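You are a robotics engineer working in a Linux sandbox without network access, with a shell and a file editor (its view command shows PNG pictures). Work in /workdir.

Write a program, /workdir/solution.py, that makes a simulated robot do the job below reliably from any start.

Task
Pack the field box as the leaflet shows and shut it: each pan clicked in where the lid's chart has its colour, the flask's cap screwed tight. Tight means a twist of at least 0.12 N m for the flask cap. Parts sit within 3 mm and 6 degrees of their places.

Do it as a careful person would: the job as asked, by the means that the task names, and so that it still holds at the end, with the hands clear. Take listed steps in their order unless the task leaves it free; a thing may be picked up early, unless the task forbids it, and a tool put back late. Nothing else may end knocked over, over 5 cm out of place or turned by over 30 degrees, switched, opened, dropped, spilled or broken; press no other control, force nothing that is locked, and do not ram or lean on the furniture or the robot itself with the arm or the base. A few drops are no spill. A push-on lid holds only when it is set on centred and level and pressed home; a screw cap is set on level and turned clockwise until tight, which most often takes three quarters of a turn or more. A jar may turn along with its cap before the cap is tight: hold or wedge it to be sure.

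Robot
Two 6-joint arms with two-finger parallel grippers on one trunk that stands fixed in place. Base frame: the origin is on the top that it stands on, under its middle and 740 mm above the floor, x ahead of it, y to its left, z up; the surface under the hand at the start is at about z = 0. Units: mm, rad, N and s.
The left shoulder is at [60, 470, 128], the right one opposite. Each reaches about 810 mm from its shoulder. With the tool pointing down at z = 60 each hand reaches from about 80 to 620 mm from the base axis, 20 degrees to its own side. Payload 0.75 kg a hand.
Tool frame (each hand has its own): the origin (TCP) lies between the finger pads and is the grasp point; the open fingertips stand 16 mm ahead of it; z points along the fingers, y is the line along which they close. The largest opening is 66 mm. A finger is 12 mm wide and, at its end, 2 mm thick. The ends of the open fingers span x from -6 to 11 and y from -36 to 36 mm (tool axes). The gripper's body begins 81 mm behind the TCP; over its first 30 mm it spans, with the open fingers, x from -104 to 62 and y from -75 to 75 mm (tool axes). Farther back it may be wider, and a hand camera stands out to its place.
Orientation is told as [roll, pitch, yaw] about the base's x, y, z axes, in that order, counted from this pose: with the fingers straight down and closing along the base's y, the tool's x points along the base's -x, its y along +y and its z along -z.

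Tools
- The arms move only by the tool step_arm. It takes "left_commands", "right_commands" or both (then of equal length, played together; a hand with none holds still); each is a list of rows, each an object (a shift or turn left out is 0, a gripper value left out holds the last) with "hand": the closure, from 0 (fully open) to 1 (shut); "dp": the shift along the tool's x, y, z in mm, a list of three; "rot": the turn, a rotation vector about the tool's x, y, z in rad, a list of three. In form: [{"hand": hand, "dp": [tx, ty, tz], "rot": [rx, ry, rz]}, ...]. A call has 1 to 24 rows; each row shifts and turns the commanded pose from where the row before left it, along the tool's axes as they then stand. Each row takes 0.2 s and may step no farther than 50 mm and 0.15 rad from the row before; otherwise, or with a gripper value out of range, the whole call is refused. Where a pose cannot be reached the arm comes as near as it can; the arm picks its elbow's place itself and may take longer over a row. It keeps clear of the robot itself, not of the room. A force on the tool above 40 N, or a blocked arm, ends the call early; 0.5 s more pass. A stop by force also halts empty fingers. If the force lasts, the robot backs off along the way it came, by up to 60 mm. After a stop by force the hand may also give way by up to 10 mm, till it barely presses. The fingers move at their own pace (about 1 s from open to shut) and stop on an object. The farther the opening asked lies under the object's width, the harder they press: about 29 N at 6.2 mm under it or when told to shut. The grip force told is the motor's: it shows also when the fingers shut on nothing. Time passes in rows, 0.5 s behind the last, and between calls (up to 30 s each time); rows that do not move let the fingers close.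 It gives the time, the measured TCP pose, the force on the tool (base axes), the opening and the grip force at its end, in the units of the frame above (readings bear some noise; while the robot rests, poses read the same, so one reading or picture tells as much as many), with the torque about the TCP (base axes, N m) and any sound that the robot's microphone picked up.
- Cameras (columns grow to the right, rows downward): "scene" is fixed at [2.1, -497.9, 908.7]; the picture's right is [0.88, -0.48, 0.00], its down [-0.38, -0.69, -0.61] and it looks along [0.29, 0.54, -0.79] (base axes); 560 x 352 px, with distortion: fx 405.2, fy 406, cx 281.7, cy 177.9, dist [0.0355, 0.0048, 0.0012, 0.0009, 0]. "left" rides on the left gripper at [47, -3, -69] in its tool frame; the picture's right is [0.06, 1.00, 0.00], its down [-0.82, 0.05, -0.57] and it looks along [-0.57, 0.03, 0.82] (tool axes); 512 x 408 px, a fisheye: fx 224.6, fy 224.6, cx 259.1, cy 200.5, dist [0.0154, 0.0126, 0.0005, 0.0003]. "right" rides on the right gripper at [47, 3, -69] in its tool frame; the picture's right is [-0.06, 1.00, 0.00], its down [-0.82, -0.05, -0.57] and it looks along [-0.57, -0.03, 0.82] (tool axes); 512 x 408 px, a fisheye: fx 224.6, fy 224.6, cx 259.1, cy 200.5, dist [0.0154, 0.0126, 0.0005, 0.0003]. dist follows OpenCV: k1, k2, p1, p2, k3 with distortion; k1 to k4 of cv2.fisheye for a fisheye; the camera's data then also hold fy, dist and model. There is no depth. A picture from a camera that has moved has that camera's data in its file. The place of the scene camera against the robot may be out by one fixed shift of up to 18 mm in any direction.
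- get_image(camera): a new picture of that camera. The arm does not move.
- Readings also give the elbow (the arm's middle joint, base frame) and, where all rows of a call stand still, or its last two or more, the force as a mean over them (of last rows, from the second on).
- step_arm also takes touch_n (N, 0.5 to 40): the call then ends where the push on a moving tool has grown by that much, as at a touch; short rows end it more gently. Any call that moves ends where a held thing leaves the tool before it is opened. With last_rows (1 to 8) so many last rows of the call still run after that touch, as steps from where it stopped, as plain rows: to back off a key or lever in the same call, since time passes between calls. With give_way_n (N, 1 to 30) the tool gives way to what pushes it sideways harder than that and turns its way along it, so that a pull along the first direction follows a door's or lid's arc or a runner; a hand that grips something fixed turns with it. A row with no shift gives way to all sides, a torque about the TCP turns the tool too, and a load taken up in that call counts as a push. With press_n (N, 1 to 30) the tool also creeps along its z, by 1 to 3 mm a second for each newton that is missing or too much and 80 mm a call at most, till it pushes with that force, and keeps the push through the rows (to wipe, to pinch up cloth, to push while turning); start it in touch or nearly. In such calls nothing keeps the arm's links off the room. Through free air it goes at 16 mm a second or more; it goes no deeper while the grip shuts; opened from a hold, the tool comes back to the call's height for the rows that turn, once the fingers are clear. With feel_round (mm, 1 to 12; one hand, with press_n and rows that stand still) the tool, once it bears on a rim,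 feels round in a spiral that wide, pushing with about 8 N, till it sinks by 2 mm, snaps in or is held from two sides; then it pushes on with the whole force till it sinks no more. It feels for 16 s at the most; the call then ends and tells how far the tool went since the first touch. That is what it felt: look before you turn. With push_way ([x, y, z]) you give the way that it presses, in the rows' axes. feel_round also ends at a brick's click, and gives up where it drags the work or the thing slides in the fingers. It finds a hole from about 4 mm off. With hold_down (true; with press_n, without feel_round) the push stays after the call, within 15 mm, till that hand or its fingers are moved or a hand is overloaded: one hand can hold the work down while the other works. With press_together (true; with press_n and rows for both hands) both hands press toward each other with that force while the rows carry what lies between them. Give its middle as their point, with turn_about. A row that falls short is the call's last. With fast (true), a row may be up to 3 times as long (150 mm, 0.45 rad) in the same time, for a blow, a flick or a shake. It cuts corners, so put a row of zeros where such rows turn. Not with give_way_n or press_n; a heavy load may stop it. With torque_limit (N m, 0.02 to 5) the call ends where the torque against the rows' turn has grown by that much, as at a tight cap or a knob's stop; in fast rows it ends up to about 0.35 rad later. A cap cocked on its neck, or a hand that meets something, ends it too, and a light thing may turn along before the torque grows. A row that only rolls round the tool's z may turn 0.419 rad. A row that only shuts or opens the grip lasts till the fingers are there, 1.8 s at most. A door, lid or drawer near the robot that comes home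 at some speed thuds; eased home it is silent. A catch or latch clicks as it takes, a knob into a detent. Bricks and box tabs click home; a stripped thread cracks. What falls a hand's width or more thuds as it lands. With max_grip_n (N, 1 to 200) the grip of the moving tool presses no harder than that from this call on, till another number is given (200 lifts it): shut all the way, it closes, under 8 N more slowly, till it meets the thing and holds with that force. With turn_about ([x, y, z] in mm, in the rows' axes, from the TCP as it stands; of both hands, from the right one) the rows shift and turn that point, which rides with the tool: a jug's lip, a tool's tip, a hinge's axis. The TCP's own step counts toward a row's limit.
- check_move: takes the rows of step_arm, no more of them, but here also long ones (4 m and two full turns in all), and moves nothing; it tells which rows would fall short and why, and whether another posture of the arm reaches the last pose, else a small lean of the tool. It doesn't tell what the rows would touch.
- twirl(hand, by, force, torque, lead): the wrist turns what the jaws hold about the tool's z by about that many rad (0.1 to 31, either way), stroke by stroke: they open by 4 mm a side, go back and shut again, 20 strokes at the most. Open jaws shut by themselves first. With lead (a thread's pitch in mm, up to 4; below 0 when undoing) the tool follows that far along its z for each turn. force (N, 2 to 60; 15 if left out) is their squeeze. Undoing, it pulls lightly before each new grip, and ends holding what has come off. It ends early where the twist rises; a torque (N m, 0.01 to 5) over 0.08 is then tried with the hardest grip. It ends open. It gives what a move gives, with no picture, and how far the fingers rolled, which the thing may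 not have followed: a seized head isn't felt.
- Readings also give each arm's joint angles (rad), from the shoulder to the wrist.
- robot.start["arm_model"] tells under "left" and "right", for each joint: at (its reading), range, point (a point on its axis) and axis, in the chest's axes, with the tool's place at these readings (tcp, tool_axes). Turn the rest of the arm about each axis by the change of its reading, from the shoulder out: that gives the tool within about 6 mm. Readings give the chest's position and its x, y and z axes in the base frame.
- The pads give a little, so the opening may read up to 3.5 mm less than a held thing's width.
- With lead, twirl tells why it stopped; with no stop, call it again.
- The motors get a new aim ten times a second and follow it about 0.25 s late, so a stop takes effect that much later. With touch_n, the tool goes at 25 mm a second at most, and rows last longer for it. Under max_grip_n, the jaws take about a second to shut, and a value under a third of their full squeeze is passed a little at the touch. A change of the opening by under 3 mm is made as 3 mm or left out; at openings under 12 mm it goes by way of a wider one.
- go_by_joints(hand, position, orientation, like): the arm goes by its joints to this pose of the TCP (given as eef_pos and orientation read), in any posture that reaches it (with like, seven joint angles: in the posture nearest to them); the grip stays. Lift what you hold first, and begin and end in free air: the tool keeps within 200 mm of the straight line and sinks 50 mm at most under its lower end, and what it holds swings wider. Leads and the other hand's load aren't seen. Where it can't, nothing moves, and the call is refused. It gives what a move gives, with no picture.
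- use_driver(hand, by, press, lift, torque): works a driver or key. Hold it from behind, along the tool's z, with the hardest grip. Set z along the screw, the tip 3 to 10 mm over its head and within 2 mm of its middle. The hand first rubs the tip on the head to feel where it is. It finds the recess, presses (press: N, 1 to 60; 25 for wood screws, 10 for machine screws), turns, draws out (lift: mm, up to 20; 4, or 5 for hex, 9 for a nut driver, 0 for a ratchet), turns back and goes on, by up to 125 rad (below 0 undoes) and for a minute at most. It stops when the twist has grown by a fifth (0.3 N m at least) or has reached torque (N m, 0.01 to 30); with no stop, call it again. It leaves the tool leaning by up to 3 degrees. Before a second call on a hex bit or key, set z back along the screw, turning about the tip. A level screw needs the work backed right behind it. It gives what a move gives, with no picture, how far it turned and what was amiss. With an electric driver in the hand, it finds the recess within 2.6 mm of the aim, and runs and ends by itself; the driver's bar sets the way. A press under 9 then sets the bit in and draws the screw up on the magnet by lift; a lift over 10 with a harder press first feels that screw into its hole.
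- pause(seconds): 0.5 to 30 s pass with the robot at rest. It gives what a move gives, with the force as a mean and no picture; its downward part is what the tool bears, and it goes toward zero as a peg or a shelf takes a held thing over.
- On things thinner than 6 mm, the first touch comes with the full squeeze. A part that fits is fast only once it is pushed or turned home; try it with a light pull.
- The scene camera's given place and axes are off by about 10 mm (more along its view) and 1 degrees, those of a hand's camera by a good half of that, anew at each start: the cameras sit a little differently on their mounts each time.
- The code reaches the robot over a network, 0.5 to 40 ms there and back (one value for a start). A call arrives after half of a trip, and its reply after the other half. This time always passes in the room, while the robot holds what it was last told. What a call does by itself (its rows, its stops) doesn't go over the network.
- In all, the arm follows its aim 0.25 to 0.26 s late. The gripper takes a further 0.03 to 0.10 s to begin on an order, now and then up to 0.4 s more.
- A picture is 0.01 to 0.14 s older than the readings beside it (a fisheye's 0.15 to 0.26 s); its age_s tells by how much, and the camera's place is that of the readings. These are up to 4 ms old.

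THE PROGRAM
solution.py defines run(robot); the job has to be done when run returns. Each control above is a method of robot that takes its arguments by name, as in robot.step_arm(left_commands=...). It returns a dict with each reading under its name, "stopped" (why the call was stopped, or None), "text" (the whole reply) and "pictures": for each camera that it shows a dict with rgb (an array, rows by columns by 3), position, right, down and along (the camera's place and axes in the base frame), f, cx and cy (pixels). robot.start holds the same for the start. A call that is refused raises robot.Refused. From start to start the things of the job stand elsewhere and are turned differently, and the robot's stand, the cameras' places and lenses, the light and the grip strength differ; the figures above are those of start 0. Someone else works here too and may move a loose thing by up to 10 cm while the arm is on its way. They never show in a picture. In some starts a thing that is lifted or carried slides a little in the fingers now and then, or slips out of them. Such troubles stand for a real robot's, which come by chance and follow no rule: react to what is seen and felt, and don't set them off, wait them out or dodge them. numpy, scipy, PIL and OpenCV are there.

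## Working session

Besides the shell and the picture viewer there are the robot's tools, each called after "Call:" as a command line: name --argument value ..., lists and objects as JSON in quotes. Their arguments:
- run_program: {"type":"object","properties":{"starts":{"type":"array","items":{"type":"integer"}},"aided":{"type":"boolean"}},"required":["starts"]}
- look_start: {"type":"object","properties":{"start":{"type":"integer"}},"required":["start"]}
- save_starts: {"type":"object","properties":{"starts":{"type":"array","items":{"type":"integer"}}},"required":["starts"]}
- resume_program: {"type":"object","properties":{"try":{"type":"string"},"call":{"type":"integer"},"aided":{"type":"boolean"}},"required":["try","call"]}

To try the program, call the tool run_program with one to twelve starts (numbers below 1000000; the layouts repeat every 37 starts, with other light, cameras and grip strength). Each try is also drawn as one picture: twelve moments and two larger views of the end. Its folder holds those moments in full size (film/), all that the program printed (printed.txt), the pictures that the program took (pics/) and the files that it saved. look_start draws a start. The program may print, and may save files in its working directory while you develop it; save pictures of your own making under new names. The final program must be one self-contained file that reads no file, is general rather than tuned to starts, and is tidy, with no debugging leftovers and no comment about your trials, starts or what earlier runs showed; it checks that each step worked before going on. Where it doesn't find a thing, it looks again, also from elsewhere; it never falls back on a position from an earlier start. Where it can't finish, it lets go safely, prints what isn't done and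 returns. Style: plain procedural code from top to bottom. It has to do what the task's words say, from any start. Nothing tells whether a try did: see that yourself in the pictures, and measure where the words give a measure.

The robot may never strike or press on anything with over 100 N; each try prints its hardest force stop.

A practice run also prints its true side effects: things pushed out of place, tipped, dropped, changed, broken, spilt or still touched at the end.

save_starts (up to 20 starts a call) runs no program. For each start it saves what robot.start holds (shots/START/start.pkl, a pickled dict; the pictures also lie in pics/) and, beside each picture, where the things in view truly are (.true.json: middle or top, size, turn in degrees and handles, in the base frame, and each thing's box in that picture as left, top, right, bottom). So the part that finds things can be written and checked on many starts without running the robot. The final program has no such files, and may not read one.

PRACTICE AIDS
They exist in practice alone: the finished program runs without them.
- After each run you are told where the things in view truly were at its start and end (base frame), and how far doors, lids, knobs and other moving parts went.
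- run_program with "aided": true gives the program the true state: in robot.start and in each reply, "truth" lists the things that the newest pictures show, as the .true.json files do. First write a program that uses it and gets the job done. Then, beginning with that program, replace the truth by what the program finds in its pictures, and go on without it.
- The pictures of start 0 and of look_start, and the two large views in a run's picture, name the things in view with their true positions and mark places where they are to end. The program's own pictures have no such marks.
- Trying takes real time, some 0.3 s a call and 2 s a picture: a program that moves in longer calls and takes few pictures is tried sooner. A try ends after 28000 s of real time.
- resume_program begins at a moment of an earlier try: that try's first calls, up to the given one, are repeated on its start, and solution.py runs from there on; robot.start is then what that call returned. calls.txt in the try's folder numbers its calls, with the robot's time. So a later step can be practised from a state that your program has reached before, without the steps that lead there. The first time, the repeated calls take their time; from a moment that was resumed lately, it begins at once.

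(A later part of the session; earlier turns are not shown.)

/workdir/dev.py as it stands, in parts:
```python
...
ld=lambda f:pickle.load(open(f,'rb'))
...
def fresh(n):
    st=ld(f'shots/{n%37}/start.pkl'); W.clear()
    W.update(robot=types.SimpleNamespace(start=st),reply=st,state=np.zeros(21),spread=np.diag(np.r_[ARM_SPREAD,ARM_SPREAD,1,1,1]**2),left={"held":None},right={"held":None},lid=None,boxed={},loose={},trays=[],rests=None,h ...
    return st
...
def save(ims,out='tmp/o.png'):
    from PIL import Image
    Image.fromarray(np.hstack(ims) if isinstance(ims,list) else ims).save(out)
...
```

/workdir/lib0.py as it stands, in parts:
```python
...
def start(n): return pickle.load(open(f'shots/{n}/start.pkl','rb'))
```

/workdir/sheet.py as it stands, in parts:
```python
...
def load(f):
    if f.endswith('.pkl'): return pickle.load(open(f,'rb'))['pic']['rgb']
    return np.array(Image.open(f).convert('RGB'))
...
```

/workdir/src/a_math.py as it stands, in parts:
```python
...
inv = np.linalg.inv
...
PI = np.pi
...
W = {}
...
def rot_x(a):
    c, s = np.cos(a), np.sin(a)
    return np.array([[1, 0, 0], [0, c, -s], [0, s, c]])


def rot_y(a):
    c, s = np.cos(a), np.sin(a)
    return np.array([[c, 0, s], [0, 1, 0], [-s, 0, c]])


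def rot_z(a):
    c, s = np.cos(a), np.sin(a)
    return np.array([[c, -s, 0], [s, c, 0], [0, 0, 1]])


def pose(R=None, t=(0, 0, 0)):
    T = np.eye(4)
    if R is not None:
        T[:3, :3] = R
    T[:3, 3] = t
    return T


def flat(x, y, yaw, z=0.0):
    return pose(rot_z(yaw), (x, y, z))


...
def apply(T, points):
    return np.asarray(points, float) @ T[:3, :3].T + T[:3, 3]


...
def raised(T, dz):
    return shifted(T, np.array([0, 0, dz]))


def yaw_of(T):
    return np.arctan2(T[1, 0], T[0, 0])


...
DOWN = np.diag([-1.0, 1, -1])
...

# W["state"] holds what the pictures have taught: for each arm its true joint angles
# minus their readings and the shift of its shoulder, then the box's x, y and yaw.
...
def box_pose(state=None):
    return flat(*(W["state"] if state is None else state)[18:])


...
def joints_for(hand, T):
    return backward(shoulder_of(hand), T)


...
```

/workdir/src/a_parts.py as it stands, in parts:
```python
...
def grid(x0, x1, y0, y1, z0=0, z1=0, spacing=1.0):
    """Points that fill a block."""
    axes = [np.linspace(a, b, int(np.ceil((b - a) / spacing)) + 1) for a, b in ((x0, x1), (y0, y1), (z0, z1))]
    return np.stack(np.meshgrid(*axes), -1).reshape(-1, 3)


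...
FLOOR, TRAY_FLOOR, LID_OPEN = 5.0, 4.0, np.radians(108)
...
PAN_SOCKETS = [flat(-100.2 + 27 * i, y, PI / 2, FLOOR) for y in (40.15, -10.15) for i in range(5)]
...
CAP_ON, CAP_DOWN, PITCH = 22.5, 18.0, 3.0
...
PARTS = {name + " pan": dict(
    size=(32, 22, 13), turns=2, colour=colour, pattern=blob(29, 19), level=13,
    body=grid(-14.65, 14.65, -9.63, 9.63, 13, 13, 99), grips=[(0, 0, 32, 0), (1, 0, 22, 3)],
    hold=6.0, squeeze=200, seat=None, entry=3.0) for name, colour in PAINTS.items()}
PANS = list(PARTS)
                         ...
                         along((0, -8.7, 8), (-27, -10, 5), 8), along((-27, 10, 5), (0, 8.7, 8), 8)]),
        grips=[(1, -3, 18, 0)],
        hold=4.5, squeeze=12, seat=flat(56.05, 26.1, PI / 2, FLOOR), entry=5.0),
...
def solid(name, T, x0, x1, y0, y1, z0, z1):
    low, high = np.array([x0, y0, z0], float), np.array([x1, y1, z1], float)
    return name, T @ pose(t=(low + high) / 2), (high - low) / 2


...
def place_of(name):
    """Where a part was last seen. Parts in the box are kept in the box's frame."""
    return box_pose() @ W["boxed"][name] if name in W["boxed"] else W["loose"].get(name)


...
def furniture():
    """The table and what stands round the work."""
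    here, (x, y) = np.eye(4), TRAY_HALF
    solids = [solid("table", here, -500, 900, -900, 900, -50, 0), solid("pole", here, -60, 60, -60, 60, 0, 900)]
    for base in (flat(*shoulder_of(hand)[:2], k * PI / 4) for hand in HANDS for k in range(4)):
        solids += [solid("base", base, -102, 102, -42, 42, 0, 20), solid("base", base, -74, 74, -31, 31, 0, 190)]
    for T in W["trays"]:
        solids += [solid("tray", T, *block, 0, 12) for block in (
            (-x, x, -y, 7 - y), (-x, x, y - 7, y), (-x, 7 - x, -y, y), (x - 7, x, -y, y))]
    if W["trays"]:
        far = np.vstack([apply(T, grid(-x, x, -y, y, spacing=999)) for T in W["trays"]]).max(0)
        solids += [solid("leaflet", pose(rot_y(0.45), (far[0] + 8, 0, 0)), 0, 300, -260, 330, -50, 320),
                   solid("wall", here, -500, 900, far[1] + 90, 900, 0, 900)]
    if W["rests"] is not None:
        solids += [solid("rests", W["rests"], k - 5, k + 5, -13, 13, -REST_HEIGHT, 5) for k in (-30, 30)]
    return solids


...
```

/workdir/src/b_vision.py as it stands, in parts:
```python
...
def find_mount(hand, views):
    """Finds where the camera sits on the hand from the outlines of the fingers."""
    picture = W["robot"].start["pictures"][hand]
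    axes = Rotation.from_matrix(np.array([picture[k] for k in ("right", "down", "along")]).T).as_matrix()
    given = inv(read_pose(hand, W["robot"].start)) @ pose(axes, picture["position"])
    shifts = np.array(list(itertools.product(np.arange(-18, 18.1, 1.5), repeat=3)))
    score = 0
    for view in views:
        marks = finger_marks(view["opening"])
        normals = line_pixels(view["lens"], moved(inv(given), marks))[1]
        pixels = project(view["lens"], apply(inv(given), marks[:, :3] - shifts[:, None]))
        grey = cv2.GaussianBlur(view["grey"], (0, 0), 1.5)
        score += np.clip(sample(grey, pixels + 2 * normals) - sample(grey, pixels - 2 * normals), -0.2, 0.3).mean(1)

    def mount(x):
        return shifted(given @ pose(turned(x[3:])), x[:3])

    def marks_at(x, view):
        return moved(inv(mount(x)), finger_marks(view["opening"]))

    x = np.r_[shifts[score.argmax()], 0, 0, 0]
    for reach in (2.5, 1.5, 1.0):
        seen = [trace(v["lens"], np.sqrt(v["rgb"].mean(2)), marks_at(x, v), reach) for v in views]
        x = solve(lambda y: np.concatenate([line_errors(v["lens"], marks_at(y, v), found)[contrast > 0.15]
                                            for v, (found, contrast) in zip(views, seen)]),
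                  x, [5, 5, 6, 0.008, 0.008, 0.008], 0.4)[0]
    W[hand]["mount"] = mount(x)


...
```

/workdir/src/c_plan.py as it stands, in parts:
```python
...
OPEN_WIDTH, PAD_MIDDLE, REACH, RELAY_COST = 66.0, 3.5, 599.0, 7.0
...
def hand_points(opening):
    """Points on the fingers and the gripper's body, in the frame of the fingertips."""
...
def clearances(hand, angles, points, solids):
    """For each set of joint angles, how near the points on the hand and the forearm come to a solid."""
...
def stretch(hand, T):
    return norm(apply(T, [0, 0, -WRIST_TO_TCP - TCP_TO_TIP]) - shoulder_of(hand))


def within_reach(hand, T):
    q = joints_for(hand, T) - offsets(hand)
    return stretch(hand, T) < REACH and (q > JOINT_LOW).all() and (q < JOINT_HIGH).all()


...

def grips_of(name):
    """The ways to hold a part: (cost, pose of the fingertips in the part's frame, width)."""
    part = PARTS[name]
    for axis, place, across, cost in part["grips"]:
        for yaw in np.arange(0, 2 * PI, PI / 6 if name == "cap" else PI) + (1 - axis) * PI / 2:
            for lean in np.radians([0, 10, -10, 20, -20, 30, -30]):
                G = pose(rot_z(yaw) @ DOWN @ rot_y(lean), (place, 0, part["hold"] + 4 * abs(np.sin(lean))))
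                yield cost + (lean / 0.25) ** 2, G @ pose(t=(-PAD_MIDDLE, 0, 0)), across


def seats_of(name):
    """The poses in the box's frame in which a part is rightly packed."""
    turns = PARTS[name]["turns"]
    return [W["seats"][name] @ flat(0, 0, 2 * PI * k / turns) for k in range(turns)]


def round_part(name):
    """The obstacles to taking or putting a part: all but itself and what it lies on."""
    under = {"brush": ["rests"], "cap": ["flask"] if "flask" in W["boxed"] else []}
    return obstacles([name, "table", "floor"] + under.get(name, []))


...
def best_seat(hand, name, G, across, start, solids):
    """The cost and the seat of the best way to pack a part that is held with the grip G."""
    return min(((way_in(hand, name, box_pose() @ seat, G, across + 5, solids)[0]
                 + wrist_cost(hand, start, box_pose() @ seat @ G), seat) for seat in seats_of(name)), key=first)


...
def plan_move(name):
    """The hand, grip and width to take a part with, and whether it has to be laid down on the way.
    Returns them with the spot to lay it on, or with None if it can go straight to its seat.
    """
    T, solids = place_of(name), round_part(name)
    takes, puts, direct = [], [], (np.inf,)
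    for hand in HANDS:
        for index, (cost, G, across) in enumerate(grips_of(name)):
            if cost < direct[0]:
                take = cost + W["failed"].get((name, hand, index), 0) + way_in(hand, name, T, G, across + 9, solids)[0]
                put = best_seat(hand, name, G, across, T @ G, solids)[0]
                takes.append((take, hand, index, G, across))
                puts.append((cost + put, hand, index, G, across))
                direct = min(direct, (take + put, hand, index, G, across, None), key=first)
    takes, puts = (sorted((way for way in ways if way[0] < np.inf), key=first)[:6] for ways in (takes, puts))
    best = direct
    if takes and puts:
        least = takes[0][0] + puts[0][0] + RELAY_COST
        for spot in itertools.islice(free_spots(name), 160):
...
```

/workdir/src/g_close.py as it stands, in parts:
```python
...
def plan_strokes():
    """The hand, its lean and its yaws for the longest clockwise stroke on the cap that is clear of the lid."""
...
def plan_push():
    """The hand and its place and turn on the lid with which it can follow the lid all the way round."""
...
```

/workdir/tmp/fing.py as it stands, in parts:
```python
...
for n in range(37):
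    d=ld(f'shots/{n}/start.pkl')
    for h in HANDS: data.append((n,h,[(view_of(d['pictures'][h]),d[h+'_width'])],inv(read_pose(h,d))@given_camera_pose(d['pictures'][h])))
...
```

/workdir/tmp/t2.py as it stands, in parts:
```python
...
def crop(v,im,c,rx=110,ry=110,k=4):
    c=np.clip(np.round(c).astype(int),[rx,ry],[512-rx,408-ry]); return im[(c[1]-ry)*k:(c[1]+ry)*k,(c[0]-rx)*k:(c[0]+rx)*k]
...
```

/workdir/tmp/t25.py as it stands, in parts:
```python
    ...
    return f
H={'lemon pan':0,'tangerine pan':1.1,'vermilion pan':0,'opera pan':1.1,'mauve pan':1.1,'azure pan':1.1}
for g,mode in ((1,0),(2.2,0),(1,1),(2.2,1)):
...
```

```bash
                if room > 5 and abs(np.diff(path, axis=0)).max() < 1:
                    best = min(best, (cost, hand, (u, yaw, lean)), key=first)
    note("push", best)  #dev
    if best[0] == np.inf:
        raise Trouble("no arm can get behind the lid")
    return best[1:]


def shut_lid():
    """Pushes the lid over from behind, follows it down and presses it home."""
    hand = plan_push()[0]
    view_box(hand, 0, -20)
    hand, touch = plan_push()
    call_on(hand)
    set_fingers(hand, 0, max_grip_n=200)
    since = len(W["sounds"])
    travel(hand, raised(on_lid(np.radians(128), *touch), 50))
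    move_to(hand, on_lid(np.radians(128), *touch))
    if move_through(hand, [joints_for(hand, on_lid(angle, *touch)) for angle in np.radians(np.arange(124, 3, -4))]):
        raise Trouble("the hand was stopped while it pushed the lid")
    W["lid"] = 0.0
    top = on_lid(0, *touch, gap=0)
    lower(hand, raised(top, -5), (4, 0, 0))
    press_home(hand, (4, 0, 0), 12 if snapped(since) else 38)
    height = miss_of(tips(hand), top, (4, 0, 0))[2]
    note("lid", height, W["sounds"][since:])  #dev
    move_to(hand, raised(top, 50), learn=0)
    if abs(height) > 4 or not snapped(since):
        if height < -4:
            W["lid"] = LID_OPEN
        raise Trouble("the lid did not click shut")
    return True
E
cat > src/h_job.py <<'E'


# ----------------------------------------------------------------- the job

def regroup():
    """After a trouble: takes the hands out of tight places, and lays down what they hold."""
    for hand in HANDS:
        held = W[hand]["held"]
        if not held and opening_of(hand) > 5:
            set_fingers(hand, opening_of(hand) + 8 * (W["reply"][hand + "_gripper_force"] > 3))
        if tips(hand)[2, 3] < 40:
            back_off(hand, 15, obstacles(["table", "floor"]))
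        if held:
            lay_down(hand, itertools.islice(free_spots(held[0]), 400))


def attempt(what, action, tries):
    """Repeats an action until it has worked, and sorts things out after each trouble."""
    troubled = False
    for _ in range(tries):
        try:
            if troubled:
                regroup()
                troubled = False
            if action():
                return True
        except Trouble as trouble:
            print("%s: %s" % (what, trouble))
            note("TROUBLE", what, trouble)  #dev
            troubled = True
    with contextlib.suppress(Trouble):
        regroup()
    return False


def move_part(name):
    """Takes a part one step nearer to its seat. Returns whether it sits there."""
    if place_of(name) is None:
        search_for(name)
    hand, index, G, across, spot = plan_move(name)
    try:
        if not grasp(hand, name, G, across):
            return False
        if spot is not None:
            lay_down(hand, itertools.chain([spot], itertools.islice(free_spots(name), 160)))
            return False
        return put_in(hand)
    except Trouble:
        W["failed"][name, hand, index] = W["failed"].get((name, hand, index), 0) + 1.5
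        raise


def begin(robot):
    W.clear()
    W.update(robot=robot, reply=robot.start, state=np.zeros(21),
             spread=np.diag(np.r_[ARM_SPREAD, ARM_SPREAD, 1, 1, 1] ** 2), lid=None, trays=[], rests=None,
             seats={name: part["seat"] for name, part in PARTS.items()},
             boxed={}, loose={}, hints={}, wrong={}, fallen=set(), failed={}, sounds=[])
    for hand in HANDS:
        W[hand] = {"aim": read_pose(hand, robot.start), "sag": np.zeros(6), "held": None, "across": 0}


def pack_box(order):
    """The leaflet's steps. Returns those that are not done."""
    undone = []
    for name in order + ["flask", "cap", "sponge", "tube", "brush", "eraser", "insert"]:
        note("=====", name)  #dev
        if name == "cap" and "flask" in W["boxed"]:
            W["seats"]["cap"] = raised(W["boxed"]["flask"], CAP_ON)
        if name in W["boxed"] and name != "cap": continue  #dev
        if W["seats"][name] is None or name not in W["boxed"] and not attempt(name, lambda: move_part(name), 10):
            undone.append("packing the " + name)
        elif name == "cap" and W["boxed"]["cap"][2, 3] > FLOOR + CAP_DOWN and not attempt(name, screw_cap, 3):
            undone.append("screwing the cap tight")
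    note("=====", "lid")  #dev
    if not attempt("lid", shut_lid, 3):
        undone.append("shutting the lid")
    return undone


def run(robot):
    begin(robot)
    undone = pack_box(survey())
    for hand in HANDS:
        with contextlib.suppress(Trouble):
            park(hand)
    print("Not done: " + ", ".join(undone) if undone else "The box is packed and shut.")
E
sed -i 's/boxed={},loose={},trays=\[\])/boxed={},loose={},trays=[],rests=None,hints={},wrong={},fallen=set(),failed={},sounds=[],seats={n:p["seat"] for n,p in PARTS.items()})/; s/W.clear(); W.update(d\[.W.\])/W.clear(); W.update(rests=None,hints={},wrong={},fallen=set()); W.update(d["W"])/' dev.py
echo "DEG=[1,1,1,57.3,57.3,57.3]" >> dev.py
sh mk.sh && python3 -m pyflakes solution.py 2>/dev/null | head; python3 -c "import ast;ast.parse(open('solution.py').read())"; cat shots/0/pics/000_left.true.json | head -c 600
```

```text
{"time_s": 0.0, "things": [{"name": "field box", "centre": [323.0, 67.0, 16.0], "size": [266.0, 146.0, 31.0], "yaw": -96.0, "tilt": 0, "foot_top_z": [0.0, 31.0], "box": [-2, 1, 160, 149]}, {"name": "white gouache tube", "centre": [434.0, 277.0, 12.0], "size": [22.0, 72.0, 16.0], "yaw": -87.0, "tilt": 5, "foot_top_z": [3.0, 21.0], "box": [167, 109, 187, 153]}, {"name": "water flask", "centre": [409.0, -144.0, 18.0], "size": [42.0, 42.0, 27.0], "yaw": -88.0, "tilt": 0, "foot_top_z": [4.0, 31.0], "box": [8, 124, 26, 146]}, {"name": "pocket sponge", "centre": [413.0, -294.0, 15.0], "size": [36.0, 
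```

```bash
cd /workdir && cat > plancheck.py <<'E'
exec(open('dev.py').read())
import json,glob
NAMES={'white gouache tube':'tube','water flask':'flask','pocket sponge':'sponge','pink eraser':'eraser','pocket brush':'brush','mixing insert':'insert'}
def setup(n):
    fresh(n); th={}
    for f in glob.glob(f'shots/{n}/pics/*.true.json'):
        for t in json.load(open(f))['things']: th[NAMES.get(t['name'],t['name'])]=t
    b=th.pop('field box'); W['state'][18:]=*b['centre'][:2],np.radians(b['yaw']); W['lid']=LID_OPEN
    for k,t in th.items():
        if k in PARTS: W['loose'][k]=flat(*t['centre'][:2],np.radians(t['yaw'])+(PI/2 if k in PANS or k=='tube' else 0),t['foot_top_z'][0])
    on=[T[:2,3] for k,T in W['loose'].items() if k in PANS+['tube','eraser'] and T[2,3]>2]
    c=(np.min(on,0)+np.max(on,0))/2; c[0]=np.max(on,0)[0]-88
    W['trays']=[flat(*c,0)]
    r=[W['loose'][k][:2,3] for k in ('flask','sponge','insert','brush') if k in W['loose']]
    W['trays'].append(flat(*(np.mean(r,0)+[-8,0]),0))
    if 'sponge' in W['loose'] and 'flask' in W['loose']: W['loose']['cap']=flat(*(W['loose']['sponge']+W['loose']['flask'])[:2,3]/2,0,4)
    W['rests']=W['loose'].get('brush')
    W['seats'].update(zip(PANS,PAN_SOCKETS)); W['seats']['cap']=raised(W['seats']['flask'],CAP_ON)
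LAST={}
def note(*a): LAST[a[0]]=a
if __name__=='__main__':
  for n in map(int,sys.argv[1:]):
    setup(n); out=[]; t0=time.time()
    for name in PANS+["flask","cap","sponge","tube","brush","eraser","insert"]:
        s=''
        if name in W['loose']:
          try:
            for i in range(3):
                h,index,G,across,spot=plan_move(name)
                s+='%s%.0f'%(h[0],LAST['plan'][2])
                if spot is None: break
                W['loose'][name]=spot; s+='>'
          except Trouble as e: s+='XX'
          del W['loose'][name]
        else: s='-'
        W['boxed'][name]=W['seats'][name]
        if name=='cap':
            try: h,lean,yaws=plan_strokes(); s+='[%s %.0f %d c%.0f]'%(h[0],np.degrees(lean),10*(len(yaws)-1),LAST['strokes'][1][0])
            except Trouble: s+='[XX]'
        out.append(s if name in PANS else name[:2]+':'+s)
    try: h,t=plan_push(); out.append('lid %s u%d y%.0f l%.0f c%.0f'%(h[0],t[0],np.degrees(t[1]),np.degrees(t[2]),LAST['push'][1][0]))
    except Trouble: out.append('lid XX')
    print(n,'%4.0f'%np.degrees(W['state'][20]),' '.join(out),'%.0fs'%(time.time()-t0),flush=True)
E
export OMP_NUM_THREADS=1 OPENBLAS_NUM_THREADS=1; (timeout 560 python3 plancheck.py $(seq 0 2 36) > tmp/p0.txt 2>&1 &  timeout 560 python3 plancheck.py $(seq 1 2 36) > tmp/p1.txt 2>&1; wait); cat tmp/p0.txt tmp/p1.txt | sort -n
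```

```text
0  -96 l1 l0 l0 l0 l0 l0 l0 l0 l0 - fl:r4 ca:r0[r 0 120 c5] sp:r0 tu:l1 br:r2 er:l0 in:r3 lid l u-35 y270 l15 c8 15s
1 -175 l1 l0 l1 l0 l0 l0 l0 l0 l0 - fl:r3 ca:r0[r 0 120 c5] sp:r0 tu:l1 br:r8>l0 er:l0 in:r3 lid r u35 y90 l15 c2 23s
2  -93 l2 l0 l0 l0 l0 l0 l0 l0 l0 - fl:r4 ca:r0[r 0 120 c5] sp:r0 tu:l5 br:r2 er:l0 in:r3 lid l u-70 y270 l0 c5 17s
3  -12 l1 l0 l0 l0 l0 l1 l0 l0 l0 - fl:r4 ca:r1[l 0 120 c5] sp:r0 tu:l4 br:r0 er:l1 in:r1 lid l u0 y180 l0 c2 21s
4   18 l2 l1 l2 l0 l0 XX l0 l0 l0 - fl:r8 ca:r3[l 0 120 c5] sp:r2 tu:XX br:r0 er:l0 in:r1 lid l u0 y0 l0 c2 24s
5  -12 l3 l0 l1 l0 l0 l2 l0 l0 l0 - fl:r4 ca:r1[l 0 120 c5] sp:r0 tu:XX br:r0 er:l0 in:r1 lid l u0 y0 l0 c2 27s
6  -91 l5 l0 l0 l0 l0 l0 l0 l0 l0 - fl:r4 ca:r0[r 0 120 c5] sp:r0 tu:l5 br:r0 er:l0 in:r1 lid l u-35 y180 l0 c3 17s
7  169 l1 l0 l0 l0 l0 l0 l0 l0 l0 - fl:r7 ca:r1[l 20 80 c9] sp:r0 tu:l1 br:r8>l1 er:l0 in:r1 lid r u0 y270 l-15 c2 25s
8  -86 l1 l0 l0 l0 l0 l0 l0 l0 l0 - fl:r4 ca:r0[r 0 120 c5] sp:r0 tu:l4 br:r1 er:l0 in:r3 lid l u-35 y180 l0 c3 16s
9  170 l1 l0 l0 l0 l0 l0 l0 l0 l0 - fl:r7 ca:r1[l 20 50 c12] sp:r1 tu:l1 br:r1 er:l0 in:r1 lid r u0 y180 l0 c2 24s
10 -173 l1 l0 l0 l0 l0 l0 l0 l0 l0 - fl:r4 ca:r0[r 0 120 c5] sp:r0 tu:l3 br:r6 er:l0 in:r1 lid r u0 y90 l15 c2 20s
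11    2 l4 l0 l3 l0 l0 l5 l1 l0 l0 - fl:r5 ca:r2[l 0 120 c5] sp:r1 tu:XX br:r0 er:l0 in:r1 lid l u0 y0 l0 c2 25s
12  -94 l1 l0 l0 l0 l0 l0 l0 l0 l0 - fl:r4 ca:r0[r 0 120 c5] sp:r0 tu:l5 br:r0 er:l0 in:r1 lid r u35 y180 l-15 c4 15s
13  162 l1 l1 l0 l0 l0 l0 l0 l0 l0 - fl:r4 ca:r0[r 0 120 c5] sp:r1 tu:l1 br:r8>l1 er:l0 in:r1 lid r u0 y270 l-15 c2 25s
14  -81 l4 l0 l0 l0 l0 l0 l0 l0 l0 - fl:r3 ca:r0[r 0 120 c5] sp:r0 tu:l7 br:r1 er:l0 in:r4 lid l u-35 y180 l0 c2 17s
15  -92 l3 l0 l11>l1 l0 l0 l0 l0 l0 l0 - fl:r4 ca:r0[r 0 120 c5] sp:r0 tu:l5 br:r1 er:l0 in:r2 lid r u70 y0 l15 c6 16s
16  178 l1 l0 l0 l0 l0 l0 l0 l0 l0 - fl:r7 ca:r0[r 0 120 c5] sp:r0 tu:l1 br:r8 er:l0 in:r1 lid r u0 y90 l15 c2 22s
17  -91 l3 l0 l0 l0 l0 l0 l0 l0 l0 - fl:r4 ca:r0[r 0 120 c5] sp:r0 tu:l8 br:r1 er:l0 in:r1 lid l u-35 y180 l15 c5 13s
18 -167 l1 l0 l0 l0 l0 l0 l0 l0 l0 - fl:r3 ca:r0[r 0 120 c5] sp:r0 tu:l3 br:r10>l0 er:l0 in:r3 lid r u35 y90 l15 c2 32s
19  -95 l2 l0 l0 l0 l0 l0 l0 l0 l0 - fl:r4 ca:r0[r 0 120 c5] sp:r0 tu:l1 br:r0 er:l0 in:r1 lid l u-70 y180 l0 c4 15s
20  -92 l1 l0 l0 l0 l0 l0 l0 l0 l0 - fl:r3 ca:r0[r 0 120 c5] sp:r0 tu:l2 br:r2 er:l0 in:r3 lid l u-35 y180 l0 c2 17s
21  -85 l1 l0 l0 l0 l0 l0 l0 l0 l0 - fl:r3 ca:r0[r 0 120 c5] sp:r0 tu:l11>r2 br:r0 er:l1 in:r1 lid l u-35 y0 l-15 c4 14s
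22  -99 l1 l0 l0 l0 l0 l0 l0 l0 l0 - fl:r4 ca:r0[r 0 120 c5] sp:r0 tu:l1 br:r2 er:l0 in:r3 lid l u-35 y180 l15 c5 16s
23  -88 l1 l0 l12>l1 l0 l0 l0 l0 l0 l0 - fl:r4 ca:r0[r 0 120 c5] sp:r0 tu:XX br:r0 er:l0 in:r1 lid l u-35 y270 l0 c4 18s
24  -91 l1 l0 l0 l0 l0 l0 l0 l0 l0 - fl:r4 ca:r0[r 0 120 c5] sp:r0 tu:l5 br:r0 er:l0 in:r1 lid l u-70 y270 l0 c5 14s
25    5 XX l0 l0 l0 l0 l5 l0 l0 l0 - fl:r11>l4 ca:r7>l0[l 0 120 c5] sp:r6 tu:XX br:r0 er:l0 in:r4 lid l u0 y0 l0 c2 25s
26  -91 l1 l0 l0 l0 l0 l0 l0 l0 l0 - fl:r3 ca:r0[r 0 120 c5] sp:r0 tu:l4 br:r1 er:l0 in:r3 lid l u-35 y180 l0 c3 17s
27   -3 l1 l0 l3 l0 l0 l1 l0 l0 l0 - fl:r3 ca:r0[l 0 120 c5] sp:r0 tu:l1 br:r0 er:l1 in:r1 lid l u0 y0 l0 c2 23s
28 -172 l1 l0 l0 l0 l0 l0 l0 l0 l0 - fl:r7 ca:r1[l 20 40 c14] sp:r1 tu:l3 br:r3 er:l1 in:r1 lid r u0 y90 l15 c2 21s
29  166 l1 l0 l6 l0 l0 l0 l0 l0 l0 - fl:r14>l3 ca:r1[l 0 100 c6] sp:r3 tu:l1 br:l4 er:l0 in:r10>l1 lid l u35 y180 l-15 c4 41s
30   18 l1 l0 l2 l0 l0 l1 l0 l0 l0 - fl:r8 ca:r3[l 0 120 c5] sp:r2 tu:l1 br:r0 er:l0 in:r1 lid l u0 y0 l0 c2 21s
31  -95 l1 l0 l0 l0 l0 l0 l0 l0 l0 - fl:r4 ca:r0[r 0 120 c5] sp:r0 tu:l1 br:r0 er:l0 in:r1 lid r u35 y180 l-15 c4 13s
32  -90 l3 l0 l0 l0 l0 l0 l0 l0 l0 - fl:r3 ca:r0[r 0 120 c5] sp:r0 tu:l5 br:r2 er:l0 in:r4 lid l u-35 y180 l0 c3 16s
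33  -87 l1 l0 l0 l0 l0 l0 l0 l0 l0 - fl:r3 ca:r0[r 0 120 c5] sp:r0 tu:l5 br:r0 er:l0 in:r1 lid l u-35 y180 l0 c2 13s
34  -88 l1 l0 l0 l0 l0 l0 l0 l0 l0 - fl:r4 ca:r0[r 0 120 c5] sp:r0 tu:l5 br:r0 er:l0 in:r1 lid l u-70 y180 l0 c4 13s
35  -82 l1 l0 l0 l0 l0 l0 l0 l0 l0 - fl:r3 ca:r0[r 0 120 c5] sp:r0 tu:l6 br:r2 er:l0 in:r4 lid l u-35 y270 l0 c4 16s
36  -92 l1 l0 l1 l0 l0 l0 l0 l0 l0 - fl:r4 ca:r0[r 0 120 c5] sp:r0 tu:l4 br:r0 er:l0 in:r1 lid l u-70 y270 l0 c6 15s
```

```bash
cd /workdir && cat > tmp/t.py <<'E'
import sys; sys.argv=sys.argv[:1]
exec(open('plancheck.py').read())
def why(n,name):
    setup(n)
    for k in PANS+['flask','cap','sponge']:
        if k==name: break
        W['loose'].pop(k,None); W['boxed'][k]=W['seats'][k]
    T=place_of(name); print(n,name,T[:3,3],np.degrees(yaw_of(T)).round(),'in box frame',apply(inv(box_pose()),T[:3,3]),'box',W['state'][18:])
    sol=round_part(name)
    for h in ('left',):
      for c,G,a in grips_of(name):
        if c>2.5 and name in PANS: continue
        P=raised(T@G,1); q=joints_for(h,P)
        if not within_reach(h,P): print('   c%.1f reach %.0f'%(c,stretch(h,P)),(q).round(1),end=';'); continue
        r=sorted((min(clearances(h,[joints_for(h,raised(P,z))],hand_points(a+9),[s])[0] for z in (0,15)),s[0]) for s in sol)[0]
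        print('   c%.1f %.1f %s put %.1f'%(c,*r,best_seat(h,name,G,a,P,sol)[0]),end=';')
    print()
for n,name in ((4,'azure pan'),(25,'lemon pan'),(4,'tube'),(5,'tube'),(11,'tube'),(23,'tube'),(25,'tube')): why(n,name)
E
python3 tmp/t.py
```

```text
4 azure pan [300. 226.   4.] 1.0 in box frame [106.96 157.67   4.  ] box [247.    43.     0.31]
   c0.0 -4.2 lid put 0.2;   c0.5 -4.5 lid put 0.1;   c0.5 -4.4 lid put 2.1;   c1.9 -4.5 lid put 0.1;   c1.9 -4.5 lid put 0.7;   c0.0 -4.2 lid put 0.5;   c0.5 -4.5 lid put 0.3;   c0.5 -5.0 lid put 2.4;   c1.9 -4.4 lid put 0.3;   c1.9 -4.8 lid put 0.1;
25 lemon pan [287. 267.   4.] -39.0 in box frame [  9.01 171.87   4.  ] box [293.    95.     0.09]
   c0.0 -4.6 lid put 1.0;   c0.5 -4.6 lid put 0.2;   c0.5 -5.1 lid put 0.7;   c1.9 -4.3 lid put 0.2;   c1.9 -6.7 lid put 0.8;   c0.0 -4.4 lid put 1.1;   c0.5 -6.3 lid put 0.5;   c0.5 -5.9 lid put 0.2;   c1.9 -5.4 lid put 0.4;   c1.9 -7.0 lid put 0.2;
4 tube [384. 227.   3.] 3.0 in box frame [187.15 132.66   3.  ] box [247.    43.     0.31]
   c0.0 -6.5 leaflet put inf;   c0.5 -31.1 leaflet put inf;   c0.5 -4.5 lid put inf;   c1.9 -53.2 leaflet put inf;   c1.9 -4.3 lid put inf;   c4.4 -75.5 leaflet put inf;   c4.4 -4.4 lid put inf;   c0.0 -4.4 lid put 0.9;   c0.5 -4.7 lid put 0.9;   c0.5 -4.7 lid put 1.2;   c1.9 -4.9 lid put 1.4;   c1.9 -4.7 lid put 1.8;   c4.4 -4.9 lid put 0.9;   c4.4 -11.0 leaflet put inf;
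5 tube [384. 227.   3.] 3.0 in box frame [111.76 214.93   3.  ] box [230.    40.    -0.21]
   c0.0 -6.5 leaflet put inf;   c0.5 -31.1 leaflet put inf;   c0.5 -4.1 lid put inf;   c1.9 -53.2 leaflet put inf;   c1.9 -4.3 lid put 1.3;   c4.4 -75.5 leaflet put inf;   c4.4 -4.2 lid put 0.8;   c0.0 -4.4 lid put 0.9;   c0.5 -4.4 lid put 0.8;   c0.5 -4.4 lid put 1.1;   c1.9 -4.3 lid put 1.3;   c1.9 0.3 lid put 1.7;   c4.4 -4.4 lid put 1.0;   c4.4 -11.0 leaflet put inf;
11 tube [366. 205.   3.] -1.0 in box frame [118.69 160.96   3.  ] box [253.    40.     0.03]
   c0.0 -4.3 lid put inf;   c0.5 -20.7 leaflet put inf;   c0.5 -4.4 lid put inf;   c1.9 -42.8 leaflet put inf;   c1.9 -4.5 lid put 1.3;   c4.4 -65.1 leaflet put inf;   c4.4 -4.9 lid put 1.1;   c0.0 -4.9 lid put 0.9;   c0.5 -4.8 lid put 0.9;   c0.5 -4.9 lid put 1.1;   c1.9 -4.8 lid put 1.3;   c1.9 -5.0 lid put 1.7;   c4.4 -6.0 lid put 1.5;   c4.4 -4.7 lid put inf;
23 tube [384. 227.   3.] 3.0 in box frame [-194.52  131.87    3.  ] box [259.    28.    -1.54]
   c0.0 -6.5 leaflet put inf;   c0.5 -31.1 leaflet put inf;   c0.5 -4.0 lid put inf;   c1.9 -53.2 leaflet put inf;   c1.9 -4.1 lid put 1.1;   c4.4 -75.5 leaflet put inf;   c4.4 -4.1 lid put 0.6;   c0.0 -4.1 lid put 0.7;   c0.5 -4.1 lid put 0.7;   c0.5 -3.9 lid put 1.0;   c1.9 -4.2 lid put 1.1;   c1.9 -4.3 lid put 2.6;   c4.4 -2.2 lid put 0.6;   c4.4 -11.0 leaflet put inf;
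25 tube [434. 278.   3.] 5.0 in box frame [156.41 170.01   3.  ] box [293.    95.     0.09]
   c0.0 -4.1 lid put inf;   c0.5 -27.2 leaflet put inf;   c0.5 -4.5 lid put inf;   c1.9 -49.3 leaflet put inf;   c1.9 -4.3 lid put 1.3;   c4.4 -59.5 leaflet put inf;   c4.4 -5.0 lid put 0.8;   c0.0 -3.8 lid put 0.9;   c0.5 -4.4 lid put 0.9;   c0.5 -4.1 lid put 1.1;   c1.9 -4.6 lid put 1.4;   c1.9 -3.1 lid put 1.7;   c4.4 -4.5 lid put 0.8;   c4.4 -7.0 leaflet put inf;
```

```bash
cd /workdir && python3 - <<'E'
from PIL import Image
import numpy as np
ims=[np.array(Image.open(f'shots/{n}/pics/000_scene.png').convert('RGB').crop((140,40,480,330)).resize((680,580),Image.LANCZOS)) for n in (4,25,23)]
Image.fromarray(np.hstack(ims)).save('tmp/o.png')
E
```

```text
(no output)
```

View /workdir/tmp/o.png

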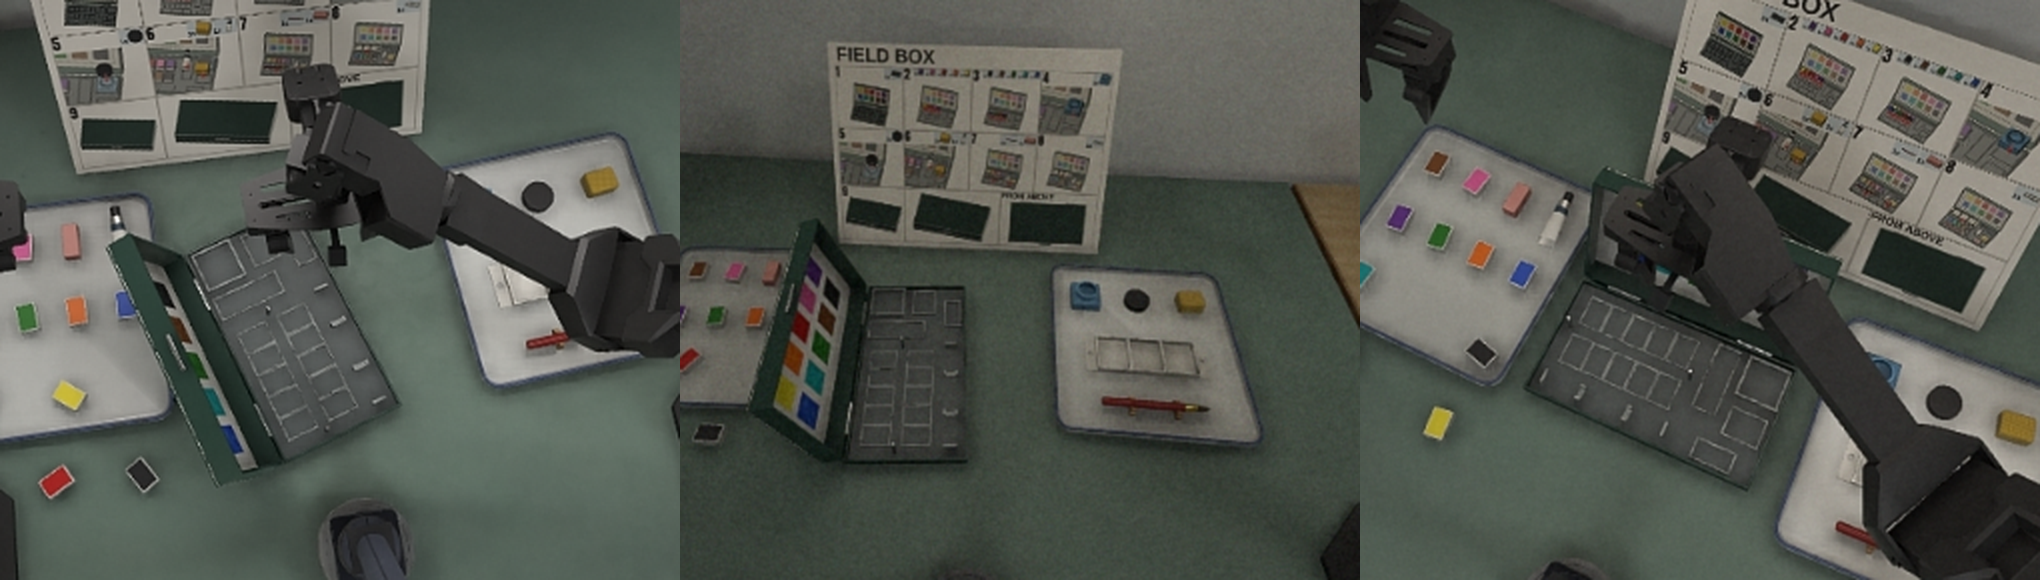

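```bash
cd /workdir && cat > tmp/t.py <<'E'
exec(open('dev.py').read())
import json
# leaflet corners from the scene pictures: bright quad -> foot line on z=0
for n in range(37):
    st=ld(f'shots/{n}/start.pkl'); p=st['pictures']['scene']; im=p['rgb']
    th={t['name']:t for t in json.load(open(f'shots/{n}/pics/000_scene.true.json'))['things']}
    xs=[t['centre'][0] for k,t in th.items() if k in('white gouache tube','pink eraser','opera pan','earth brown pan')]
    if not xs: continue
    X=np.median(xs)
    R=np.array([p['right'],p['down'],p['along']]); c=np.array(p['position'])
    def pr(P):
        Q=(P-c)@R.T; return cv2.projectPoints(Q.reshape(-1,3),np.zeros(3),np.zeros(3),np.array([[p['f'],0,p['cx']],[0,p['fy'],p['cy']],[0,0,1]]),np.array(p['dist'],float))[0].reshape(P.shape[:-1]+(2,))
    if n in (0,1,3,4,7,9,11,23,25,29,30,34):
        x,y=np.meshgrid(np.arange(X-60,X+200,1.),np.arange(450,-350,-1.),indexing='ij')
        m=cv2.remap(im,pr(np.stack([x,y,0*x],-1)).astype(np.float32),None,cv2.INTER_LINEAR)[::-1].copy()
        m=(255*(m/255)**.7).astype(np.uint8)
        for d in (50,75,100): m[259-60-d,::4]=(255,0,0)
        for yy in (-200,-100,0,100,200,300): m[::4,450-yy]=(0,0,255)
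        cv2.putText(m,'%d X%d'%(n,X),(5,20),0,.6,(255,255,0),2); globals().setdefault('ims',[]).append(m)
save(np.vstack([np.hstack(ims[k:k+2]) for k in range(0,12,2)]))
E
python3 tmp/t.py
```

```text
(no output)
```

View /workdir/tmp/o.png

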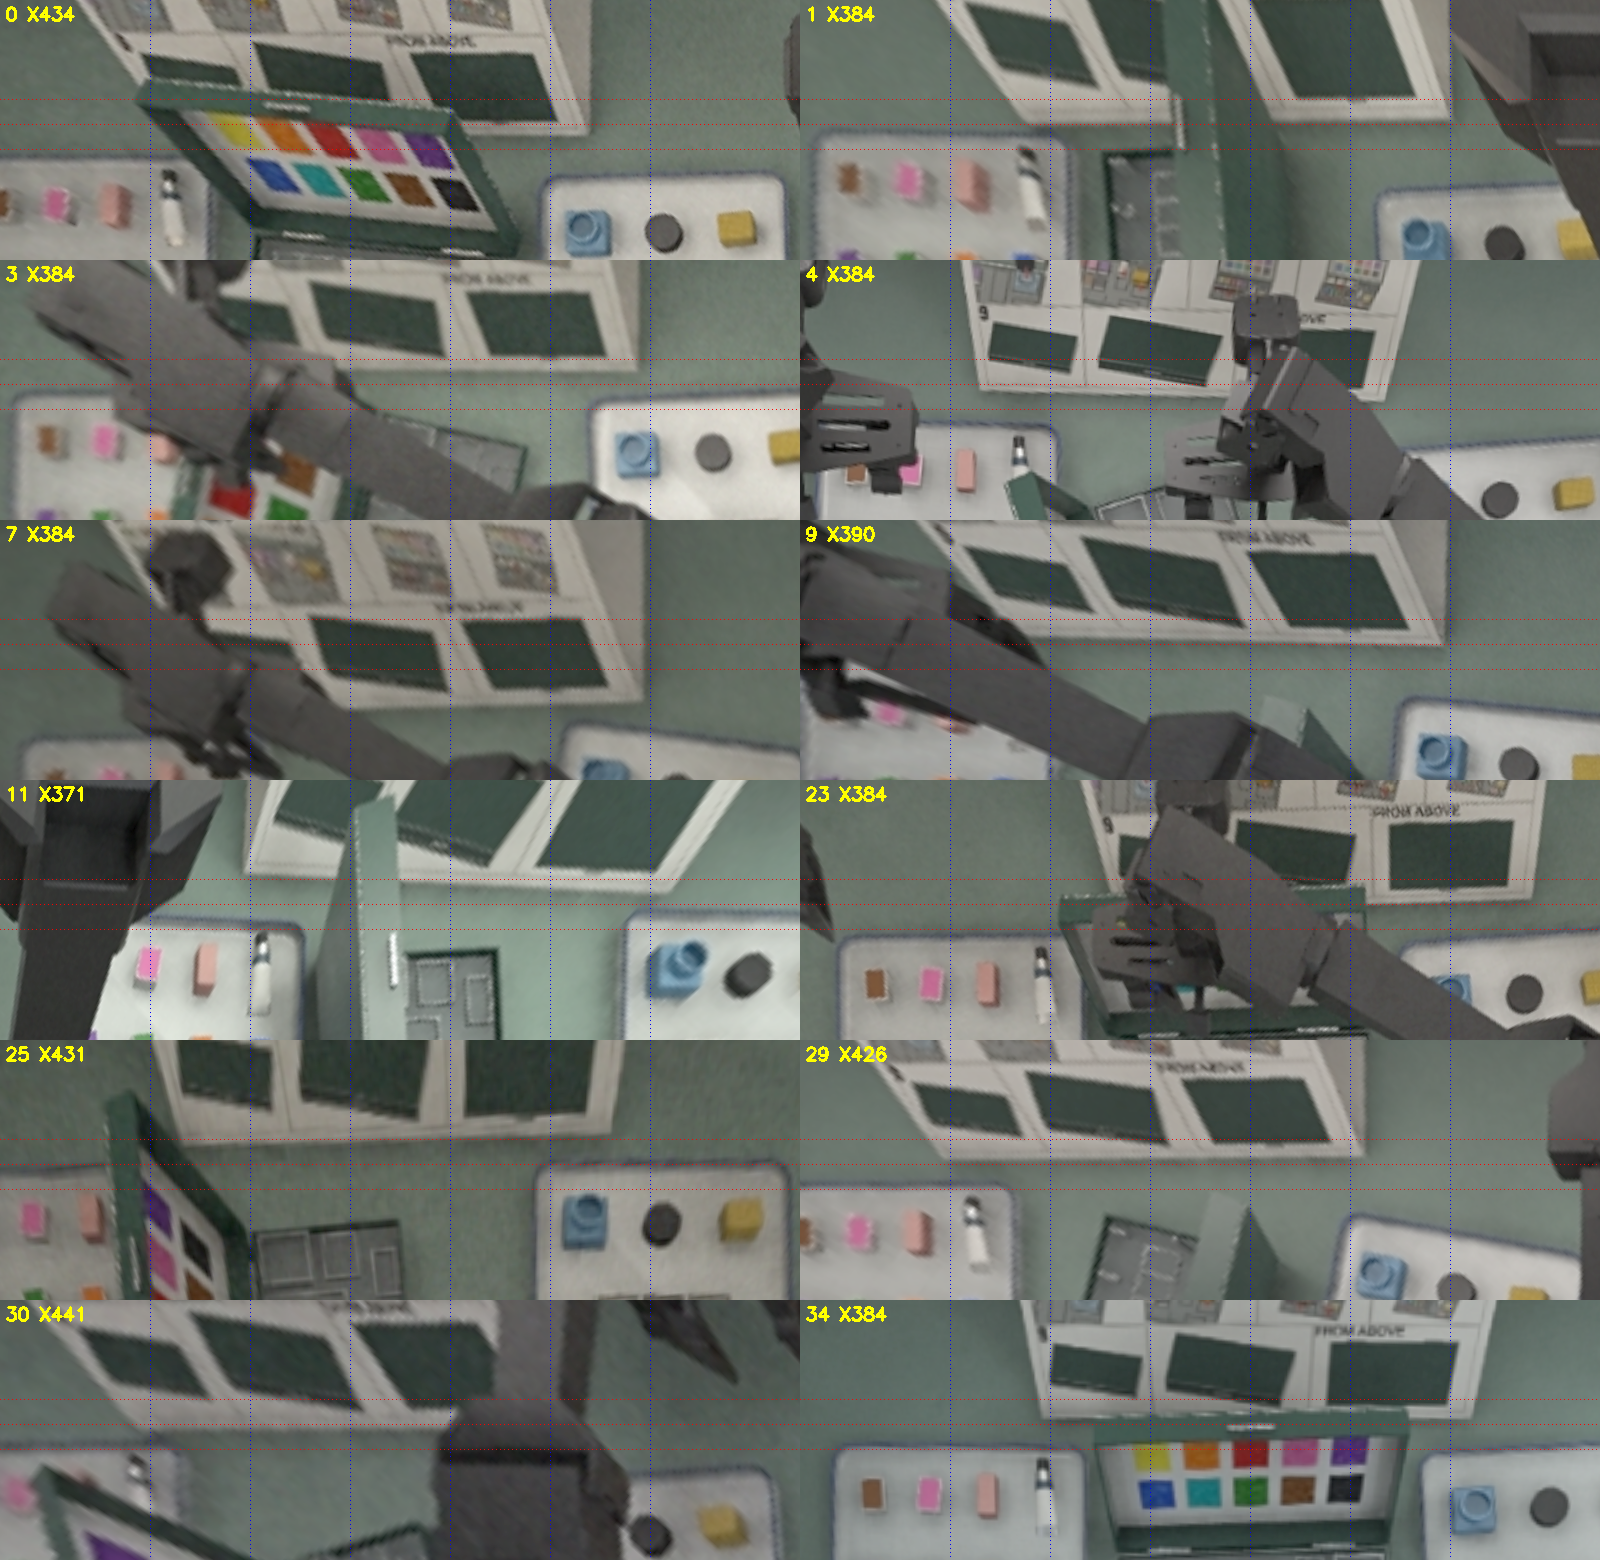

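```bash
cd /workdir && cat > tmp/t.py <<'E'
exec(open('dev.py').read())
from scipy.optimize import least_squares
st=ld('shots/25/start.pkl'); p=st['pictures']['scene']
R=np.array([p['right'],p['down'],p['along']]); c=np.array(p['position'])
def pr(P):
    Q=(P-c)@R.T; return cv2.projectPoints(Q.reshape(-1,3),np.zeros(3),np.zeros(3),np.array([[p['f'],0,p['cx']],[0,p['fy'],p['cy']],[0,0,1]]),np.array(p['dist'],float))[0].reshape(-1,2)
obs=(np.array([[828,42],[1122,49],[1099,253],[840,244]])-[680,0])/2+[140,40]-.25
def f(a):
    x,y0,y1,yaw,lean,L=a
    P=np.array([[L*np.sin(lean),y0,L*np.cos(lean)],[L*np.sin(lean),y1,L*np.cos(lean)],[0,y1,0],[0,y0,0]])@rot_z(yaw).T+[x,0,0]
    return (pr(P)-obs).ravel()
r=least_squares(f,[530,260,-160,0,.4,297]); print(r.x,r.fun)
E
python3 tmp/t.py
```

```text
[ 532.7   265.84 -162.67    0.04    0.55  306.23] [ 0.12  0.16  0.14 -0.15 -0.16 -0.04 -0.14  0.03]
```

```bash
cd /workdir && cat > ed.py <<'E'
def sub(f,a,b):
    f='src/'+f; s=open(f).read(); assert s.count(a)==1,(f,a,s.count(a)); open(f,'w').write(s.replace(a,b))
def cut(f,a,b,new):
    f='src/'+f; s=open(f).read(); i=s.index(a); j=s.index(b,i) if b else len(s); open(f,'w').write(s[:i]+new+s[j:])
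E
python3 - <<'E'
from ed import *
cut('a_parts.py','''        far = np.vstack([apply(T, grid(-x''','''    if W["rests"] is not None:''','''        corners = apply(max(W["trays"], key=lambda T: T[1, 3]), grid(-x, x, -y, y, spacing=999))
        near, far = corners.min(0), corners.max(0)
        solids += [solid("leaflet", pose(rot_y(0.52), (far[0] + 16, near[1], 0)), 0, 300, -440, 115, -50, 320),
                   solid("wall", here, -500, 900, far[1] + 90, 900, 0, 900)]
''')
sub('a_parts.py','grips=[(1, -3, 18, 0)],','grips=[(1, -3, 18, 0), (1, 12, 17, 1), (1, 29, 11, 4)],')
cut('c_plan.py','def grips_of(name):','def seats_of','''@functools.lru_cache(maxsize=None)
def grips_of(name):
    """The ways to hold a part, the plainest first: (cost, pose of the fingertips in the part's frame, width)."""
    part, grips = PARTS[name], []
    for (axis, place, across, cost), lean, roll in itertools.product(
            part["grips"], np.radians([0, 10, -10, 20, -20, 30, -30, 37, -37]), np.radians([0, 15, -15, 30, -30])):
        height = part["hold"] + 4 * abs(np.sin(lean)) + abs(np.sin(roll)) * (across / 2 - 2)
        if roll == 0 or across < 20 and abs(lean) < 0.4 and name != "brush":
            for yaw in np.arange(0, 2 * PI, PI / 6 if name == "cap" else PI) + (1 - axis) * PI / 2:
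                G = pose(rot_z(yaw) @ DOWN @ rot_x(roll) @ rot_y(lean), (place, 0, height))
                grips.append((cost + (lean / 0.25) ** 2 + (roll / 0.15) ** 2, G @ pose(t=(-PAD_MIDDLE, 0, 0)), across))
    return sorted(grips, key=first)


''')
sub('c_plan.py','''                put = best_seat(hand, name, G, across, T @ G, solids)[0]''','''                put = best_seat(hand, name, G, across, T @ G, solids)[0] if cost < 7 else np.inf''')
E
sed -i 's/\[0\]-88/[0]-84/' plancheck.py
export OMP_NUM_THREADS=1 OPENBLAS_NUM_THREADS=1; (timeout 560 python3 plancheck.py 4 5 11 2 17 > tmp/p0.txt 2>&1 &  timeout 560 python3 plancheck.py 23 25 21 15 14 > tmp/p1.txt 2>&1; wait); cat tmp/p0.txt tmp/p1.txt | sort -n
```

```text
2  -93 l2 l0 l0 l0 l0 l0 l0 l0 l0 - fl:r4 ca:r0[r 0 120 c5] sp:r0 tu:l5 br:r2 er:l0 in:r3 lid l u-35 y0 l-15 c4 17s
4   18 l2 l1 l2 l0 l0 l7 l0 l0 l0 - fl:r8 ca:r3[l 0 120 c5] sp:r2 tu:l5 br:r0 er:l0 in:r1 lid l u0 y0 l0 c2 24s
5  -12 l3 l0 l1 l0 l0 l2 l0 l0 l0 - fl:r4 ca:r1[l 0 120 c5] sp:r0 tu:l4 br:r0 er:l0 in:r1 lid l u0 y0 l0 c2 19s
11    2 XX l0 l3 l0 l0 l5 l1 l0 l0 - fl:r5 ca:r2[l 0 120 c5] sp:r1 tu:l19>l1 br:r0 er:l0 in:r1 lid l u0 y0 l0 c2 27s
14  -81 l4 l0 l0 l0 l0 l0 l0 l0 l0 - fl:r3 ca:r0[r 0 120 c5] sp:r0 tu:l6 br:r1 er:l0 in:r4 lid l u-35 y180 l0 c2 19s
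15  -92 l5 l0 l11>l1 l0 l0 l0 l0 l0 l0 - fl:r4 ca:r0[r 0 120 c5] sp:r0 tu:l4 br:r1 er:l0 in:r2 lid l u-35 y180 l15 c5 12s
17  -91 l3 l0 l0 l0 l0 l0 l0 l0 l0 - fl:r4 ca:r0[r 0 120 c5] sp:r0 tu:l4 br:r1 er:l0 in:r1 lid l u-35 y180 l15 c5 9s
21  -85 l1 l0 l0 l0 l0 l0 l0 l0 l0 - fl:r3 ca:r0[r 0 120 c5] sp:r0 tu:l5 br:r0 er:l1 in:r1 lid l u-35 y0 l-15 c4 11s
23  -88 l1 l0 l12>l1 l0 l0 l0 l0 l0 l0 - fl:r4 ca:r0[r 0 120 c5] sp:r0 tu:l4 br:r0 er:l0 in:r1 lid l u-35 y180 l0 c3 13s
25    5 l8 l0 l0 l0 l0 l5 l0 l0 l0 - fl:r11>l4 ca:r8[l 0 120 c5] sp:r6 tu:l15>l2 br:r0 er:l0 in:r4 lid l u0 y0 l0 c2 27s
```

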